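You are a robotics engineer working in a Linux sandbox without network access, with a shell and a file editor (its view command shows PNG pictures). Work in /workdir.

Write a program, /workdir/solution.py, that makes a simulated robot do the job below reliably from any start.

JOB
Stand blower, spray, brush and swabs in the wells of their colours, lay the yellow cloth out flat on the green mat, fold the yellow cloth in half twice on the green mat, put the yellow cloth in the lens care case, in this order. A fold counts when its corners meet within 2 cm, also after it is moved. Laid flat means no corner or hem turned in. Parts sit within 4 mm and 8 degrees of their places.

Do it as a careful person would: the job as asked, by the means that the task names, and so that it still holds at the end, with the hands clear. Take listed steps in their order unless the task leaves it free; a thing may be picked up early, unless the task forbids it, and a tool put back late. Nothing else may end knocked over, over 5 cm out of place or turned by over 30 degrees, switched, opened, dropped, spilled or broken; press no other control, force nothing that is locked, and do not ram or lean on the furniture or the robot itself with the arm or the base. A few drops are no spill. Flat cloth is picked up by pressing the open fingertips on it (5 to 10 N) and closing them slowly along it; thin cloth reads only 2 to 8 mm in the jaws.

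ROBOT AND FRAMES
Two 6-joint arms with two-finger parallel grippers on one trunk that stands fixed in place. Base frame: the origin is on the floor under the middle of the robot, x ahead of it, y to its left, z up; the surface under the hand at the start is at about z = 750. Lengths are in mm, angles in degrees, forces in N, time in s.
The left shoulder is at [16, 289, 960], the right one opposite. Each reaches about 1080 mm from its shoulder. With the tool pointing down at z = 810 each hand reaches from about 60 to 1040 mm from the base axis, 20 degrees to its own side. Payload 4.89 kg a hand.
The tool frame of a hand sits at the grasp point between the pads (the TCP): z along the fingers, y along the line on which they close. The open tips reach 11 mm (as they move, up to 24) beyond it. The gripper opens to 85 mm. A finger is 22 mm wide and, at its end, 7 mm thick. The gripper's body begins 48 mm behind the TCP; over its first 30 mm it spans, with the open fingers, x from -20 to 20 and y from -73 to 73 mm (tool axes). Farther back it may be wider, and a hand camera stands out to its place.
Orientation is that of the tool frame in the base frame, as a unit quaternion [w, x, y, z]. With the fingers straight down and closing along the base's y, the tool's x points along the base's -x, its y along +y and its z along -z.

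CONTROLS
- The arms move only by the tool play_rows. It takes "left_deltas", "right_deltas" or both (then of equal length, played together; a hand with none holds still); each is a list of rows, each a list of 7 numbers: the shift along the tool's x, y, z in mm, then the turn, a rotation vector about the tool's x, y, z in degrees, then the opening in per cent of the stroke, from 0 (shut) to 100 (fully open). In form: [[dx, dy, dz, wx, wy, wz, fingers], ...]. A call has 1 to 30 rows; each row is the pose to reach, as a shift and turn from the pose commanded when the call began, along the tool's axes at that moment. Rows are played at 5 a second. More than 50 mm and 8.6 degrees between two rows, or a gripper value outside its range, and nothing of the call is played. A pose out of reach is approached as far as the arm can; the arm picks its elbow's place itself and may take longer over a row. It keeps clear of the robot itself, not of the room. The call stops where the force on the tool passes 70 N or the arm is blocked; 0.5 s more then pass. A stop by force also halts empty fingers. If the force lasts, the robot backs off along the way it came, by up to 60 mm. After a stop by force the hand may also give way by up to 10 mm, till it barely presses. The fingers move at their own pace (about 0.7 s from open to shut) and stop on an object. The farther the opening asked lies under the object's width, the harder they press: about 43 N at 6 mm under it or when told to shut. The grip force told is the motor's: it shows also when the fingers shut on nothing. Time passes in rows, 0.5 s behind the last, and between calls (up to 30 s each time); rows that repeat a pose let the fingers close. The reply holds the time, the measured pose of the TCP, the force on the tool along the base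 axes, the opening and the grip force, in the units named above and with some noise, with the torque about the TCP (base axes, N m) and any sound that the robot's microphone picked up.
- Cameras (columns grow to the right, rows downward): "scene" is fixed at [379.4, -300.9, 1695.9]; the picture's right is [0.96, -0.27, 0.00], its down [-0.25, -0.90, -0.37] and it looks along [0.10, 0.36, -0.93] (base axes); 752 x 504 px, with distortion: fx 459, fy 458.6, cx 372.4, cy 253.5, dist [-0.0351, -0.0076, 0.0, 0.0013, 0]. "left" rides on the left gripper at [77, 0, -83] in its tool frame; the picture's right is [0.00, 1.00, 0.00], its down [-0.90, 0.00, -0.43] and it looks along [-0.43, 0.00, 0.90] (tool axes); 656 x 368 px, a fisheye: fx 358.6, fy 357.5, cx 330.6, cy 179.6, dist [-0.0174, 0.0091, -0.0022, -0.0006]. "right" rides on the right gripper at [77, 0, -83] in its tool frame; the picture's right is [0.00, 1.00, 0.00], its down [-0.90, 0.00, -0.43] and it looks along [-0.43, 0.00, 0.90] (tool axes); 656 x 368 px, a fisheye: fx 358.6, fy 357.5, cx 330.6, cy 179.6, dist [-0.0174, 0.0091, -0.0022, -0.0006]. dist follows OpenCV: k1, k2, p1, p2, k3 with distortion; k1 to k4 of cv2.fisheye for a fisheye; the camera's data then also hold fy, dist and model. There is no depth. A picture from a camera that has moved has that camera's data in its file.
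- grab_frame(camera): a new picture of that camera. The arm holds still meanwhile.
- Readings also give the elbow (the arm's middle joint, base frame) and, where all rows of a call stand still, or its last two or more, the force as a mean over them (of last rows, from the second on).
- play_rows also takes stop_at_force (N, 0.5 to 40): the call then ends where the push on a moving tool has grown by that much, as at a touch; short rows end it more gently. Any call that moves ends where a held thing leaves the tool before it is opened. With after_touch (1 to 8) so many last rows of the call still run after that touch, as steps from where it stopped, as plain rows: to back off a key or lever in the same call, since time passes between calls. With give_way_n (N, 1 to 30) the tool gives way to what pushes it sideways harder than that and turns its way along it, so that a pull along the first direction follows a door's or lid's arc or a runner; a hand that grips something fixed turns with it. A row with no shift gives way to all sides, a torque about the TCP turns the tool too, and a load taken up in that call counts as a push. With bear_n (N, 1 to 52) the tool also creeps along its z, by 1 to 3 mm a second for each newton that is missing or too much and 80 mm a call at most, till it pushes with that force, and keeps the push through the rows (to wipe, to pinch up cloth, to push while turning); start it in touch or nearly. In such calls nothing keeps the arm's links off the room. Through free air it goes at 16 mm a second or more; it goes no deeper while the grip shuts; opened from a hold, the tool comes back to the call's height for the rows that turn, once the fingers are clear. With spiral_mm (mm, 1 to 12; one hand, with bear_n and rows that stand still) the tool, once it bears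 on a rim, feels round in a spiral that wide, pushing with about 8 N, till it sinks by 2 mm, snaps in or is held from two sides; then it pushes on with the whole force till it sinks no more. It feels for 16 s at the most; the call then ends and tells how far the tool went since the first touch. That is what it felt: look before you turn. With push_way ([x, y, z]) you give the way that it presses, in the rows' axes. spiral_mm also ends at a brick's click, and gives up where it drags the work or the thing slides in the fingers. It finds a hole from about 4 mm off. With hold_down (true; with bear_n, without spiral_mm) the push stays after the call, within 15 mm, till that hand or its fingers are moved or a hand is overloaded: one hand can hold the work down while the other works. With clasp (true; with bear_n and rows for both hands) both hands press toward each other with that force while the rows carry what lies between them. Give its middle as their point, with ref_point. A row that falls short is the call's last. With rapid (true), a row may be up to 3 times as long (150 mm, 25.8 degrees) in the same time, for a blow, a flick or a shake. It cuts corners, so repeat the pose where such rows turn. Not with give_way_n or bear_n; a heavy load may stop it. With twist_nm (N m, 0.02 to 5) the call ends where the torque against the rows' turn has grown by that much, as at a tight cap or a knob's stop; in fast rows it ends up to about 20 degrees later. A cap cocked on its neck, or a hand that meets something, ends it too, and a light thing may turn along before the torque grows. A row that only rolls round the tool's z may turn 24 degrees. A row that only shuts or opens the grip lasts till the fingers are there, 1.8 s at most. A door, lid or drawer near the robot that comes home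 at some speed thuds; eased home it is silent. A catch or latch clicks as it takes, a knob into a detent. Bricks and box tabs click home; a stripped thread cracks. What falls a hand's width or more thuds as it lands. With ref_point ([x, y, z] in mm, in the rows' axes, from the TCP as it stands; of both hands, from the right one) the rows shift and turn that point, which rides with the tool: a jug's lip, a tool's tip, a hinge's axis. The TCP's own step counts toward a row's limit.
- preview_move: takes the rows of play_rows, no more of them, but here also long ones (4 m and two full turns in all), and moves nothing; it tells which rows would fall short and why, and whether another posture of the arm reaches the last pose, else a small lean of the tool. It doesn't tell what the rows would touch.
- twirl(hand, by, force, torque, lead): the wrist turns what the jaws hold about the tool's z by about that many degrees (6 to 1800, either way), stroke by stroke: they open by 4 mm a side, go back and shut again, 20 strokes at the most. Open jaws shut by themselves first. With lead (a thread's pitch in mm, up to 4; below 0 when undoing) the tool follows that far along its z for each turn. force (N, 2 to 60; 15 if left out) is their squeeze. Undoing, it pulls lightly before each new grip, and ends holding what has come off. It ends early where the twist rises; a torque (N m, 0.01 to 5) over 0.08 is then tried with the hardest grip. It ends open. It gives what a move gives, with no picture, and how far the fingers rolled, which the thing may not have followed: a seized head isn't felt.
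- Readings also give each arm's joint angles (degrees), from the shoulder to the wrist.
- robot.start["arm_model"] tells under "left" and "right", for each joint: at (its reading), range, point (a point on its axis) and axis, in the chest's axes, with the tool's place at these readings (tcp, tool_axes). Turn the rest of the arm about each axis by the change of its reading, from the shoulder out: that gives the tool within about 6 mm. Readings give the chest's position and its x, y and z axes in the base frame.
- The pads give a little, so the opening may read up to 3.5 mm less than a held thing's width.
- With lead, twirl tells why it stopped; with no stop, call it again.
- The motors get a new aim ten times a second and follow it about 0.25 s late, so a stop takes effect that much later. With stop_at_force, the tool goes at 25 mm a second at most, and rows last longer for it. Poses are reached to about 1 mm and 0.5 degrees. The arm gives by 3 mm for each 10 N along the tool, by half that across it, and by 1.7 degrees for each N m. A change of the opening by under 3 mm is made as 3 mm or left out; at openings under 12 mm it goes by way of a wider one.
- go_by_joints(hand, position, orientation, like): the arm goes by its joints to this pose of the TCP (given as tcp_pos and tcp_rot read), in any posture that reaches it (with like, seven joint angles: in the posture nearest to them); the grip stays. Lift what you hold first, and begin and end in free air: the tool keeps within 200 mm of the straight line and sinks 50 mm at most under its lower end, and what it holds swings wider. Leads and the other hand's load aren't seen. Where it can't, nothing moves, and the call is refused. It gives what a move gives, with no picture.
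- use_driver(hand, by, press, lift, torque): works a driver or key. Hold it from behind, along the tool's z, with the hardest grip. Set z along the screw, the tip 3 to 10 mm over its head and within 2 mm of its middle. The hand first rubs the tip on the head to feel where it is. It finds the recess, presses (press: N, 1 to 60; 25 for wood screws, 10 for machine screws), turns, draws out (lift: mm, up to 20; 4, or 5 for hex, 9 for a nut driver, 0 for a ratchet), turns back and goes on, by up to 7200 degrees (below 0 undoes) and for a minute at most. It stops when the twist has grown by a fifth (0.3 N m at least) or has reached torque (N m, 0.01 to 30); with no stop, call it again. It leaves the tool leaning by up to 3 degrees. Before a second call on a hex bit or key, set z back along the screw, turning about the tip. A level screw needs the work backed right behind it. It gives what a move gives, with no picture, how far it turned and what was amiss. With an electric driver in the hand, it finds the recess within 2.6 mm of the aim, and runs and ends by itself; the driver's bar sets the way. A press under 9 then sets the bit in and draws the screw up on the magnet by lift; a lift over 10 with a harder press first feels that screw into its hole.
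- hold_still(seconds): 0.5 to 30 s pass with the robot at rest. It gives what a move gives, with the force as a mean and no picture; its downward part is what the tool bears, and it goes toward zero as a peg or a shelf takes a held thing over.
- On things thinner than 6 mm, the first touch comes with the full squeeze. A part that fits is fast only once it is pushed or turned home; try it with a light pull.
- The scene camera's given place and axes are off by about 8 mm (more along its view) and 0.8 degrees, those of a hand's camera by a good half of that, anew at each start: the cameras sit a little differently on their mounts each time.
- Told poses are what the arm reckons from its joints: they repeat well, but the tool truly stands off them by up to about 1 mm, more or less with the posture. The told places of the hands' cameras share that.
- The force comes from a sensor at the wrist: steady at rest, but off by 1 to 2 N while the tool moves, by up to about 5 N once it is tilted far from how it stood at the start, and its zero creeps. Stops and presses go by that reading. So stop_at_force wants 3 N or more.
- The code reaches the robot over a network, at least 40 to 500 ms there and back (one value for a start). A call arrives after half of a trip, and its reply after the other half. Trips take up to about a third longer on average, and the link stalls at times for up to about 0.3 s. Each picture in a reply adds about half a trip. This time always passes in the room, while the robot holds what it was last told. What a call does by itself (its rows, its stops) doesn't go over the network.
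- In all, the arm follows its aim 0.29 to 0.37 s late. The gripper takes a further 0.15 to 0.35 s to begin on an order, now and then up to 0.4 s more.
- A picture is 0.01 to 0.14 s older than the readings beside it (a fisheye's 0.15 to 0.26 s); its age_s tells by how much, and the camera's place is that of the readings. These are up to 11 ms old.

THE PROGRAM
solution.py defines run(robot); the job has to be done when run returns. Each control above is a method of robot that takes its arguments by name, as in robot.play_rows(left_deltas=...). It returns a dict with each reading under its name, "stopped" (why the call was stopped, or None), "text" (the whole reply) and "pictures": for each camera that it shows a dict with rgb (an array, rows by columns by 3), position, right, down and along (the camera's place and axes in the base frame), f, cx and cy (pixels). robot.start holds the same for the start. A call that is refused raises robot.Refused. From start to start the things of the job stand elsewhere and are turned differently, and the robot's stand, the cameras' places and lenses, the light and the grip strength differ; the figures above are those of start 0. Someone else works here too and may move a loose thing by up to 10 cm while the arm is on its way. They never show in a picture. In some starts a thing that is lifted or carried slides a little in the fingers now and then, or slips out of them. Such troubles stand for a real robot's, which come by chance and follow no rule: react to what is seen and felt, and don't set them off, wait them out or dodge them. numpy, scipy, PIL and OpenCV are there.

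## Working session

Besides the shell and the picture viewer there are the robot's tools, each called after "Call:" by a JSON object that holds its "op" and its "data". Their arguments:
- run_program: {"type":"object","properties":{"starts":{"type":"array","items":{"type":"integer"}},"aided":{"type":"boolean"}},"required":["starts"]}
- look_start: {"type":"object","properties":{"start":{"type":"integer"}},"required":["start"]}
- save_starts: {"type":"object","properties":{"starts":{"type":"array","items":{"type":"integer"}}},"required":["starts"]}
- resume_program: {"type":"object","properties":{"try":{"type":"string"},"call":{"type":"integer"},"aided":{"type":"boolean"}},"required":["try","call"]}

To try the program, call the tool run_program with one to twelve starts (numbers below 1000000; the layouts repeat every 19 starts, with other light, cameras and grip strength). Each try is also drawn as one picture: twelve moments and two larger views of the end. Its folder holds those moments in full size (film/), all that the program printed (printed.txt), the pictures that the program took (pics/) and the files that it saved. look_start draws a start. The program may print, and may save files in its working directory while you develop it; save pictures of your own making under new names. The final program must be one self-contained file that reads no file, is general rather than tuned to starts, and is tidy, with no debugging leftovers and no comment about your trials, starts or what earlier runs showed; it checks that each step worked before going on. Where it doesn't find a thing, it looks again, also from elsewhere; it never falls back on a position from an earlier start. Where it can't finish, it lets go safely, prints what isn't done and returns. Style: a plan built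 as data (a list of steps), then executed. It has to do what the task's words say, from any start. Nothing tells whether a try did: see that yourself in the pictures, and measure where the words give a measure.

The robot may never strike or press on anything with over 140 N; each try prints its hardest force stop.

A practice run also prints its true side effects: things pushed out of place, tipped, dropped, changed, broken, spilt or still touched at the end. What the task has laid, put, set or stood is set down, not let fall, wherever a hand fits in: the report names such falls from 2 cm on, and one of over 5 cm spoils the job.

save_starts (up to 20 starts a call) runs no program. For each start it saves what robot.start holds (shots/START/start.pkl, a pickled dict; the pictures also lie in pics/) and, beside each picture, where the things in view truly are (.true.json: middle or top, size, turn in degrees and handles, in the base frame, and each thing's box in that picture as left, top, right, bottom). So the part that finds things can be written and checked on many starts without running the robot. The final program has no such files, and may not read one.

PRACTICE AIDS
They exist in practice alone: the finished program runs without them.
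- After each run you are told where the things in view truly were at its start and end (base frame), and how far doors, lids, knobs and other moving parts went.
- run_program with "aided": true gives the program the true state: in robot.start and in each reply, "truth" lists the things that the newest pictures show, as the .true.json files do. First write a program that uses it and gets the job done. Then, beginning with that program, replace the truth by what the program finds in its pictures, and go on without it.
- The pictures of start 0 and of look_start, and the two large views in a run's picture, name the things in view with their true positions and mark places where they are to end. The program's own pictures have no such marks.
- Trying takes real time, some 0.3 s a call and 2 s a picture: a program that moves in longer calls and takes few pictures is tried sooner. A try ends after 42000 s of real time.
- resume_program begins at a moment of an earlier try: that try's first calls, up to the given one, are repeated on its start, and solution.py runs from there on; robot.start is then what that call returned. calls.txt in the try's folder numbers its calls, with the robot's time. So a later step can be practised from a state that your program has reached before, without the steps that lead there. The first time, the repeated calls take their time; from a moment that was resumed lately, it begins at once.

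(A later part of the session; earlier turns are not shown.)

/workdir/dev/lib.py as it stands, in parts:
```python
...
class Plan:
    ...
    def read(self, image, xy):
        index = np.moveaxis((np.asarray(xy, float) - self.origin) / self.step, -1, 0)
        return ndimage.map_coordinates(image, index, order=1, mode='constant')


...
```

View /tmp/m.jpg

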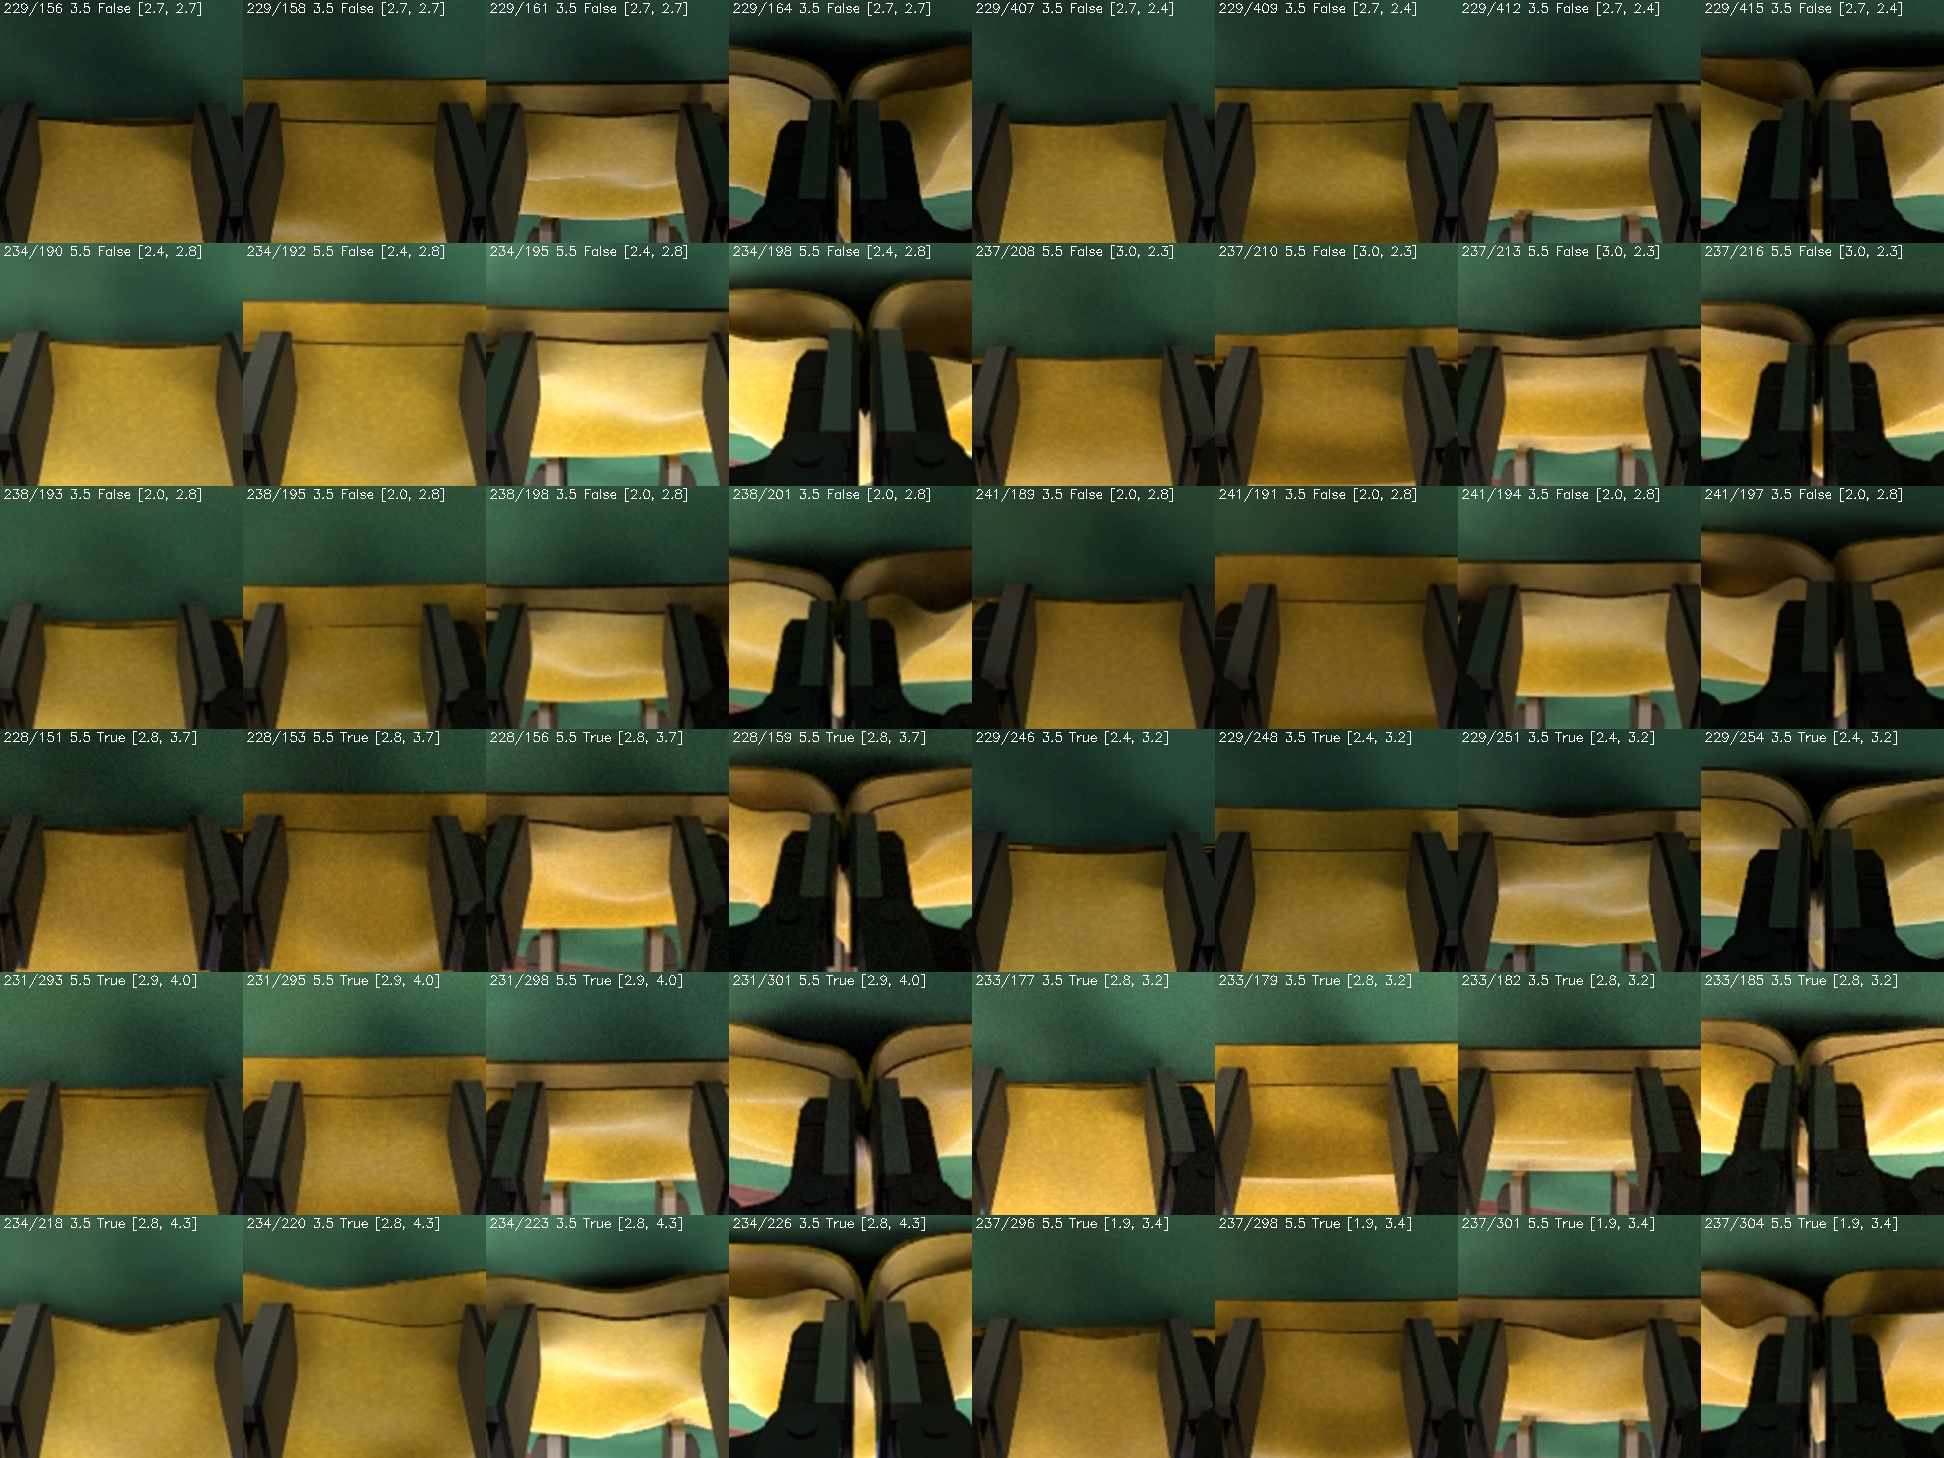

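```bash
cd /workdir; python3 - <<'E'
import glob,re
for lg in sorted(glob.glob('runs/04[34]*/log.txt')):
    t=open(lg).read().split('\n')
    for i,l in enumerate(t):
        if '] TAKEN' in l:
            g=lambda key,ls: next((x.split('sides')[1] for x in ls if 'TRUE '+key in x),None)
            nxt=t[i:i+45]; f=next((x.split('GAPS fold2')[1][:60] for x in nxt if 'GAPS fold2' in x),'')
            pin=next(x.split('PINCH')[1] for x in t[i::-1] if 'PINCH' in x)
            print(lg[5:8],lg[14:17],l.split('TAKEN')[1][:6],pin,'pressed',g('pressed',t[i::-1]),'pinched',g('hem pinched',t[i::-1]),f if 'True' in l else '')
E
```

```text
043 172  True   [3.1, 2.9] [2.9, 2.9] pressed  [234.0, 6.0, 245.0, 6.0] pinched  [200.0, 5.0, 210.0, 5.0] 
043 172  True   [3.6, 3.1] [3.1, 2.9] pressed  [236.0, 8.0, 243.0, 2.0] pinched  [197.0, 8.0, 206.0, 7.0] 
043 175  True   [2.8, 3.6] [2.8, 3.6] pressed  [5.0, 235.0, 5.0, 246.0] pinched  [5.0, 203.0, 2.0, 207.0]  [3, 13, 10, 13, 10, 14] [133.4 126.6] 0.96
043 176  True   [2.6, 2.6] [2.3, 2.6] pressed  [3.0, 248.0, 13.0, 233.0] pinched  [4.0, 215.0, 14.0, 198.0] 
043 179  True   [3.5, 3.5] [1.9, 3.5] pressed  [236.0, 10.0, 249.0, 5.0] pinched  [208.0, 13.0, 211.0, 6.0]  [11, 5, 3, 14, 12, 3] [132.2  126.98] 0.96
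043 181  True   [8.3, 3.6] [2.5, 3.6] pressed  [234.0, 8.0, 242.0, 6.0] pinched  [205.0, 5.0, 210.0, 4.0]  [13, 10, 9, 6, 9, 6] [132.99 129.93] 0.96
043 184  True   [3.1, 2.9] [2.1, 2.9] pressed  [234.0, 9.0, 249.0, 5.0] pinched  [199.0, 7.0, 214.0, 11.0] 
043 184  True   [4.7, 2.9] [3.1, 2.9] pressed  [233.0, 1.0, 240.0, 8.0] pinched  [203.0, 7.0, 212.0, 4.0] 
043 195  True   [3.2, 4.0] [1.6, 3.2] pressed  [236.0, 10.0, 247.0, 3.0] pinched  [193.0, 8.0, 211.0, 12.0]  [15, 26, 16, 13, 20, 22] [136.15 126.12] 0.95
043 200  True   [2.8, 3.5] [2.4, 3.1] pressed  [10.0, 238.0, 2.0, 246.0] pinched  [7.0, 206.0, 3.0, 212.0]  [8, 18, 11, 13, 9, 12] [134.   131.99] 0.94
043 202  True   [3.9, 4.4] [3.6, 4.4] pressed  [229.0, 10.0, 246.0, 8.0] pinched  [207.0, 5.0, 212.0, 3.0]  [14, 10, 7, 7, 15, 9] [132.43 130.27] 0.97
044 228  True   [3.2, 3.7] [2.8, 3.7] pressed  [236.0, 9.0, 246.0, 4.0] pinched  [209.0, 7.0, 214.0, 4.0]  [13, 8, 3, 5, 14, 9] [133.12 126.76] 0.97
044 229  False  [2.7, 2.7] [2.7, 2.7] pressed  [237.0, 9.0, 246.0, 2.0] pinched  [208.0, 7.0, 211.0, 2.0] 
044 229  True   [2.7, 3.5] [2.4, 3.2] pressed  [241.0, 7.0, 245.0, 3.0] pinched  [211.0, 5.0, 212.0, 5.0]  [14, 7, 3, 8, 15, 8] [131.95 129.  ] 0.96
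044 229  False  [2.7, 3.2] [2.7, 2.4] pressed  [2.0, 245.0, 13.0, 234.0] pinched  [10.0, 204.0, 9.0, 205.0] 
044 231  True   [3.2, 4.0] [2.9, 4.0] pressed  [244.0, 2.0, 239.0, 10.0] pinched  [212.0, 3.0, 210.0, 9.0]  [7, 6, 10, 2, 17, 16] [132.22 128.04] 0.97
044 233  True   [2.8, 3.2] [2.8, 3.2] pressed  [239.0, 7.0, 247.0, 2.0] pinched  [209.0, 4.0, 211.0, 4.0]  [12, 9, 10, 11, 14, 7] [133.21 128.97] 0.96
044 234  False  [3.6, 2.8] [2.4, 2.8] pressed  [237.0, 6.0, 246.0, 5.0] pinched  [204.0, 7.0, 210.0, 8.0] 
044 234  True   [2.8, 4.3] [2.8, 4.3] pressed  [226.0, 10.0, 242.0, 8.0] pinched  [203.0, 8.0, 211.0, 3.0]  [11, 6, 5, 5, 14, 9] [131.43 129.71] 0.96
044 237  False  [3.0, 7.2] [3.0, 2.3] pressed  [1.0, 245.0, 7.0, 239.0] pinched  [2.0, 214.0, 5.0, 211.0] 
044 237  True   [4.6, 3.4] [1.9, 3.4] pressed  [236.0, 9.0, 249.0, 6.0] pinched  [196.0, 11.0, 211.0, 9.0]  [13, 14, 4, 12, 14, 14] [130.32 136.06] 0.91
044 237  True   [2.7, 3.4] [1.9, 3.4] pressed  [10.0, 237.0, 3.0, 248.0] pinched  [14.0, 201.0, 9.0, 213.0] 
044 238  False  [4.0, 3.2] [2.0, 2.8] pressed  [235.0, 5.0, 247.0, 8.0] pinched  [204.0, 9.0, 215.0, 7.0] 
044 238  True   [7.5, 4.5] [2.0, 4.0] pressed  [246.0, 9.0, 240.0, 6.0] pinched  [212.0, 15.0, 208.0, 6.0]  [24, 22, 10, 13, 25, 18] [137.   141.97] 0.91
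044 238  True   [3.2, 3.2] [2.8, 3.2] pressed  [232.0, 21.0, 245.0, 14.0] pinched  [199.0, 22.0, 208.0, 22.0]  [41, 25, 31, 24, 23, 7] [139.38 128.02] 0.91
044 239  True   [2.8, 3.7] [2.3, 3.7] pressed  [3.0, 245.0, 20.0, 233.0] pinched  [2.0, 211.0, 21.0, 199.0]  [10, 14, 14, 12, 13, 18] [133.21 128.46] 0.97
044 240  True   [2.8, 3.5] [2.5, 3.5] pressed  [233.0, 10.0, 247.0, 16.0] pinched  [204.0, 9.0, 214.0, 5.0]  [13, 11, 2, 6, 14, 11] [132.79 126.11] 0.97
044 241  False  [2.0, 3.1] [2.0, 2.8] pressed  [233.0, 11.0, 246.0, 4.0] pinched  [195.0, 12.0, 208.0, 7.0] 
044 241  True   [3.1, 3.1] [2.8, 3.1] pressed  [11.0, 237.0, 15.0, 230.0] pinched  [10.0, 205.0, 13.0, 205.0]  [15, 18, 23, 14, 22, 12] [132.01 127.86] 0.96
044 244  True   [5.3, 3.4] [5.3, 3.4] pressed  [10.0, 239.0, 10.0, 236.0] pinched  [10.0, 205.0, 8.0, 209.0]  [40, 42, 39, 5, 3, 7] [132.4  121.84] 0.97
044 245  True   [3.6, 3.6] [3.6, 3.6] pressed  [4.0, 242.0, 9.0, 237.0] pinched  [3.0, 211.0, 6.0, 207.0]  [14, 21, 17, 16, 15, 5] [136.   128.26] 0.95
044 245  True   [3.6, 3.1] [2.7, 3.1] pressed  [14.0, 232.0, 6.0, 247.0] pinched  [14.0, 201.0, 6.0, 212.0]  [12, 13, 4, 14, 14, 13] [133.91 127.01] 0.95
```

```bash
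cd /workdir; python3 dev/sm.py 044 229 237 238 241 244 245 | cut -c1-210
```

```text
== 044_start229  DONE@829(245.9)
  c99 847s o0.4 t43 85,115,210,152 a0.39 189x194 <83 100 66 127> p
  c110 1081s o0.45 t43 105,110,210,167 a0.44 199x206 <127 97 82 131 98 109 102 103> p S211/0.0
  c126 1367s o0.94 t16 245,230,241,233 a0.94 240x247 <96 76 89 90> D
  c133 1449s o1.0 t8 245,244,243,244 a1.01 249x247 <89 92 94 89> p
  c150 1784s o0.52 t9 246,9,246,3 a0.51 127x249 <92 86 92 91> p TAKEN False [2.7, 2.7]
  c170 2075s o0.45 t31 210,5,211,2 a0.44 125x217 <93 90 92 91>
  c177 2209s o0.51 t16 242,15,246,12 a0.51 127x248 <92 93 93 97>
  c183 2249s o0.51 t16 242,15,246,12 a0.51 127x248 <93 93 92 97>
  c189 2291s o0.51 t16 242,15,246,12 a0.51 127x249 <93 93 91 97>
  c195 2334s o0.51 t16 242,15,246,12 a0.51 128x248 <93 93 92 96> SETBACK fold the cloth in half again Spoiled()  DONE@2365(489.8)
  c203 2378s o0.51 t16 242,15,246,12 a0.51 128x248 <93 94 91 97> p S223/180.
  c216 2698s o0.95 t16 247,230,246,228 a0.94 236x247 <85 92 89 90> D
  c223 2789s o1.0 t9 248,247,248,243 a1.01 250x249 <89 87 89 88> p
  c240 3149s o0.52 t9 249,3,249,3 a0.52 127x250 <91 87 90 90> p TAKEN True [2.4, 3.2]
  c268 3710s o0.27 t18 14,8,8,3 a0.27 132x129 <94 93 91 107> Gfold215 SCOOP4.1 Glaid13
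  c300 4198s o0.27 t21 12,5,7,2 a0.28 138x132 <101 89 88 95> Gtray12 DONE@4198(699.5) DONE@4325(722.9)
  c316 4347s o0.27 t21 12,5,8,2 a0.29 139x132 <100 87 87 95> Gtray12 SETBACK check the cloth Spoiled() Traceback (mo DONE@4492(767.5)
  c338 4509s o0.28 t20 12,4,8,2 a0.28 137x130 <99 91 89 95> p
  c351 4848s o0.27 t46 174,18,187,3 a0.25 98x215 <84 94 81 137 123 96 137> p S128/0.0
  c364 5132s o0.72 t24 131,235,216,188 a0.71 241x204 <100 90 93 97> p S204/0.0
  c377 5415s o0.95 t16 228,242,230,241 a0.96 240x248 <98 92 85 100> D
  c384 5503s o0.99 t11 244,245,242,245 a1.0 246x251 <90 99 83 91> p
  c401 6010s o0.52 t16 5,246,8,244 a0.51 126x253 <90 89 110 91> p TAKEN False [2.7, 2.4] LATE
== 044_start237  DONE@990(297.0)
  c134 1010s o0.43 t49 95,127,211,135 a0.41 169x234 <135 84 99 63 121> p
  c145 1259s o0.52 t38 92,160,148,172 a0.51 229x193 <149 92 95 74> p S160/0.0
  c158 1510s o0.79 t21 162,231,153,245 a0.8 253x199 <92 96 89 91> p S203/0.0
  c171 1741s o0.95 t17 233,240,232,241 a0.97 240x251 <97 91 82 96> D
  c178 1801s o1.0 t11 242,243,242,245 a1.01 250x249 <91 103 91 92> D
  c185 1843s o1.0 t11 242,244,243,246 a1.02 248x251 <91 101 90 88> p
  c202 2162s o0.53 t11 4,244,2,246 a0.52 127x252 <90 89 91 92> p TAKEN False [3.0, 2.3]
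  c222 2515s o0.46 t30 4,215,2,216 a0.45 126x222 <93 91 90 93>
  c229 2657s o0.44 t25 50,246,17,207 a0.43 129x252 <99 93 145 86 97> SETBACK fold the cloth in half again Spoiled()  DONE@2685(527.5)
  c237 2701s o0.44 t25 50,246,17,207 a0.43 129x252 <98 91 144 86 97> p S236/180.
  c253 3051s o0.92 t19 203,242,241,233 a0.92 246x243 <120 94 90 83> p S217/0.0
  c266 3289s o0.96 t16 240,230,236,239 a0.97 245x248 <96 85 79 94> D
  c273 3352s o1.0 t14 245,246,238,243 a1.02 250x248 <91 89 98 92> p
  c290 3739s o0.53 t11 243,4,248,3 a0.52 127x250 <88 86 90 90> p TAKEN True [1.9, 3.4]
  c318 4244s o0.27 t25 13,12,14,4 a0.27 130x136 <91 111 116 120 125> Gfold214 SETBACK fold the cloth in half again Spoiled()  DONE@4271(721.1)
  c326 4284s o0.27 t25 13,12,14,4 a0.27 131x137 <91 109 116 121 126> p
  c339 4573s o0.36 t39 193,81,28,223 a0.36 101x275 <133 83 135 125 123 102> p S235/0.0
  c355 5004s o0.61 t22 178,219,62,234 a0.61 208x259 <101 87 85 90 93> p S195/180.
  c368 5260s o0.94 t16 230,231,233,240 a0.94 243x245 <87 88 94 102> D
  c375 5334s o0.99 t9 245,240,242,245 a0.99 247x249 <86 84 90 95> p
  c392 5754s o0.52 t12 7,242,1,249 a0.51 127x251 <92 90 90 90> p TAKEN True [1.9, 3.4] LATE
== 044_start238  MISHAP stopped in row 4 (right hand): the held DONE@956(304.0)
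  c139 975s o0.38 t52 91,144,210,114 a0.38 154x225 <81 96 73 124> p
  c150 1175s o0.44 t39 126,130,173,189 a0.43 202x212 <81 144 83 87 94> p S181/0.0
  c163 1481s o0.98 t15 238,226,242,243 a0.99 252x245 <105 94 102 94> D
  c170 1550s o1.0 t5 244,245,245,242 a1.02 251x252 <90 97 100 93> p
  c187 1843s o0.52 t10 245,3,247,3 a0.52 127x250 <89 87 92 96> p TAKEN False [2.0, 2.8]
  c207 2115s o0.47 t23 212,9,217,3 a0.45 126x224 <90 86 93 94>
  c214 2242s o0.52 t16 241,29,232,11 a0.52 130x251 <111 145 84 89 92>
  c220 2278s o0.52 t16 241,29,232,11 a0.52 130x251 <107 147 85 89 92>
  c226 2312s o0.52 t16 241,29,232,11 a0.52 130x251 <110 144 85 88 92>
  c232 2347s o0.52 t16 241,29,232,11 a0.52 130x251 <111 144 84 89 91> SETBACK fold the cloth in half again Spoiled()  DONE@2376(532.6)
  c240 2392s o0.52 t16 241,29,232,11 a0.52 130x251 <111 145 86 90 92> p
  c250 2632s o0.51 t19 238,25,233,10 a0.5 126x249 <109 88 89 90> p
  c260 2794s o0.51 t18 237,28,233,13 a0.5 126x250 <111 86 89 90> p S209/0.0
  c276 3014s o0.95 t21 237,245,248,194 a0.97 250x249 <97 87 114 87> D
  c286 3086s o0.98 t15 243,244,239,241 a1.0 253x245 <93 87 80 88> p
  c303 3430s o0.52 t11 246,10,247,2 a0.51 130x251 <87 90 89 93> p TAKEN True [2.0, 4.0]
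  c331 4005s o0.28 t27 24,13,18,10 a0.29 137x142 <87 107 137 131 123> Gfold225 SETBACK fold the cloth in half again Spoiled()  DONE@4029(739.6)
  c339 4041s o0.28 t27 24,13,18,10 a0.29 136x142 <88 107 139 132 119> p
  c352 4302s o0.29 t40 213,18,216,11 a0.3 121x239 <97 110 134 101 66> p S273/180.
  c365 4614s o0.39 t28 128,206,215,132 a0.38 98x330 <127 87 111 54 121> p S216/0.0
  c381 4916s o0.96 t17 240,231,235,234 a0.96 241x248 <105 86 90 87> D
  c388 4995s o0.98 t16 239,243,235,236 a0.99 247x248 <97 96 102 77> p
  c405 5307s o0.52 t16 242,17,245,22 a0.51 127x258 <131 94 90 99 136> p TAKEN True [2.8, 3.2]
  c433 5962s o0.27 t34 41,24,7,31 a0.27 139x128 <106 110 127 109> Gfold241 SETBACK fold the cloth in half again Spoiled()  DONE@5988(966.8)
  c441 6000s o0.27 t34 41,24,7,31 a0.27 139x127 <103 111 128 109> p LATE
== 044_start241  p DONE@1089(303.5)
  c135 1110s o0.33 t48 99,133,166,157 a0.31 177x163 <87 92 77 144> p
  c146 1357s o0.5 t41 108,127,215,188 a0.49 214x207 <93 86 128 94 127 113> p S211/0.0
  c159 1592s o0.98 t17 243,230,234,241 a0.98 248x247 <97 91 144 101 93> D
  c166 1648s o0.99 t17 245,243,237,242 a1.01 251x247 <95 89 99 91> p
  c183 1934s o0.53 t7 245,5,247,3 a0.51 127x250 <87 86 92 93> p TAKEN False [2.0, 2.8]
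  c203 2189s o0.45 t27 204,10,208,5 a0.43 127x219 <84 87 93 91>
  c210 2288s o0.58 t9 241,30,239,32 a0.56 140x251 <89 86 87 94> SETBACK fold the cloth in half again Spoiled()  DONE@2316(489.2)
  c218 2330s o0.58 t9 241,30,239,32 a0.56 140x251 <88 87 86 93>
  c228 2500s o0.53 t15 236,16,241,27 a0.53 135x251 <91 83 89 97> p S218/180.
  c241 2765s o0.94 t28 222,240,243,213 a0.93 249x243 <109 92 87 82> D
  c248 2844s o0.95 t21 229,245,242,226 a0.95 249x242 <100 94 93 81> D
  c255 2908s o0.96 t19 231,246,244,234 a0.97 249x245 <99 89 89 83> p S216/0.0
  c268 3126s o0.96 t16 227,242,228,242 a0.97 240x249 <92 91 88 106> D
  c275 3191s o1.0 t11 240,243,244,246 a1.01 248x248 <91 101 89 93> p
  c292 3572s o0.52 t19 11,241,12,241 a0.51 127x252 <101 87 90 93> p TAKEN True [2.8, 3.1]
  c320 4126s o0.27 t22 15,14,12,23 a0.27 132x128 <92 102 96 92> Gfold223 SCOOP4.5 Glaid25
  c352 4594s o0.27 t28 9,15,11,25 a0.28 135x130 <90 88 93 92> Gtray25 DONE@4594(774.2) DONE@4738(797.4)
  c368 4755s o0.27 t29 9,15,10,25 a0.28 135x130 <91 88 93 92> Gtray25
== 044_start244  DONE@918(272.5)
  c120 936s o0.38 t48 92,155,184,105 a0.37 147x235 <88 110 65 115> p
  c131 1155s o0.5 t38 62,171,149,152 a0.48 221x189 <77 92 94 82 104> p S161/0.0
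  c144 1474s o0.98 t14 236,233,240,243 a0.98 250x244 <99 95 100 92> D
  c151 1540s o0.98 t20 229,246,241,246 a0.98 250x244 <91 92 101 83> p S206/180.
  c164 1729s o0.96 t16 234,229,230,219 a0.95 242x248 <109 98 139 129 82> p S204/0.0
  c180 1947s o0.96 t15 240,236,234,241 a0.96 247x247 <91 82 87 97> D
  c187 2005s o0.99 t12 239,237,244,241 a0.98 246x246 <88 88 88 92> D
  c194 2061s o1.0 t12 242,237,247,247 a1.0 247x248 <88 91 88 89> p
  c211 2401s o0.52 t13 12,240,4,247 a0.51 125x251 <95 89 90 86> p TAKEN True [5.3, 3.4]
  c239 2931s o0.26 t25 40,5,7,39 a0.26 132x122 <91 99 107 90> Gfold242 SCOOP2.3
  c263 3156s o0.25 t26 37,5,10,31 a0.24 128x123 <87 100 96 92> SCOOP3.0
  c285 3385s o0.25 t27 55,6,12,48 a0.24 129x121 <88 100 91 90> SCOOP1.9
  c307 3637s o0.22 t34 47,6,13,42 a0.22 126x122 <89 113 126 79 90> SETBACK put the cloth in the case Spoiled() Tra DONE@3664(628.3)
  c315 3678s o0.22 t34 47,6,13,42 a0.22 126x121 <90 103 79 88> p
  c328 3981s o0.34 t38 54,174,15,124 a0.34 128x206 <99 121 146 100 128> p
  c338 4146s o0.34 t34 49,175,15,141 a0.33 124x208 <110 118 121 95> p S228/0.0
  c351 4492s o0.34 t29 65,226,29,143 a0.34 114x237 <100 113 74 117 97> p S228/0.0
  c367 4885s o0.34 t38 29,221,33,188 a0.35 110x251 <133 132 90 104 135 101> p
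  c380 5092s o0.37 t42 174,118,132,160 a0.36 135x274 <90 64 142 124 70> p
  c390 5316s o0.36 t33 180,110,123,159 a0.35 123x283 <112 69 136 105 92> p S234/0.0
  c406 5713s o0.62 t23 181,144,232,193 a0.62 234x243 <84 123 137 115 95 125 124>
  c419 5938s o0.64 t24 185,140,236,197 a0.64 235x242 <97 131 143 109 93 103>
  c432 6194s o0.65 t26 194,139,226,211 a0.64 245x234 <99 129 127 110 86 115 116> p LATE
== 044_start245  DONE@701(226.2)
  c97 722s o0.43 t45 88,152,213,131 a0.42 165x239 <89 89 149 63 133> p
  c108 1035s o0.44 t43 58,160,157,178 a0.43 177x236 <145 84 90 140 135 76> p S171/0.0
  c121 1304s o0.82 t28 194,229,168,199 a0.82 241x216 <98 91 117 122 66> p S165/0.0
  c134 1616s o0.82 t28 195,229,187,193 a0.83 241x216 <98 91 120> p S170/180.
  c147 1862s o0.81 t31 217,234,204,210 a0.82 235x230 <91 96 93 54> p S202/0.0
  c163 2126s o0.96 t15 231,231,230,243 a0.97 251x248 <99 117 140 93 91> D
  c170 2207s o1.0 t10 242,237,245,245 a1.01 249x249 <91 109 94 89> D
  c177 2281s o1.0 t10 244,236,245,247 a1.02 250x249 <89 109 92 87> p
  c194 2715s o0.53 t10 7,243,3,247 a0.52 128x251 <94 94 90 88> p TAKEN True [3.6, 3.6]
  c222 3326s o0.27 t17 14,16,5,17 a0.27 136x128 <100 109 91 94> Gfold221 SETBACK fold the cloth in half again Spoiled()  DONE@3357(570.9)
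  c230 3373s o0.27 t17 14,16,5,17 a0.27 135x129 <100 108 90 98> p
  c243 3647s o0.38 t35 68,52,216,207 a0.38 157x230 <105 149 129 149 79 85> p S231/0.0
  c259 4013s o0.7 t25 69,235,166,225 a0.7 203x242 <107 84 77 93> p S214/180.
  c272 4288s o0.95 t15 234,229,240,235 a0.96 244x246 <78 98 98 82> D
  c279 4370s o1.0 t15 241,234,245,244 a1.01 250x250 <107 86 94 89> D
  c286 4452s o1.0 t15 241,234,245,246 a1.01 250x250 <111 89 95 89> p S216/0.0
  c302 4717s o0.96 t17 222,238,240,242 a0.98 247x249 <109 96 83 92>
  c312 4867s o0.95 t14 226,235,234,243 a0.96 239x249 <104 101 88 90> D
  c319 4942s o0.99 t10 240,243,246,245 a1.01 249x250 <94 98 87 90> p
  c336 5276s o0.52 t16 14,240,9,247 a0.52 128x251 <92 117 102 90> p TAKEN True [2.7, 3.1]
  c364 5993s o0.26 t31 12,14,13,4 a0.27 134x127 <92 110 90 120> Gfold214 SCOOP4.4 LATE
```

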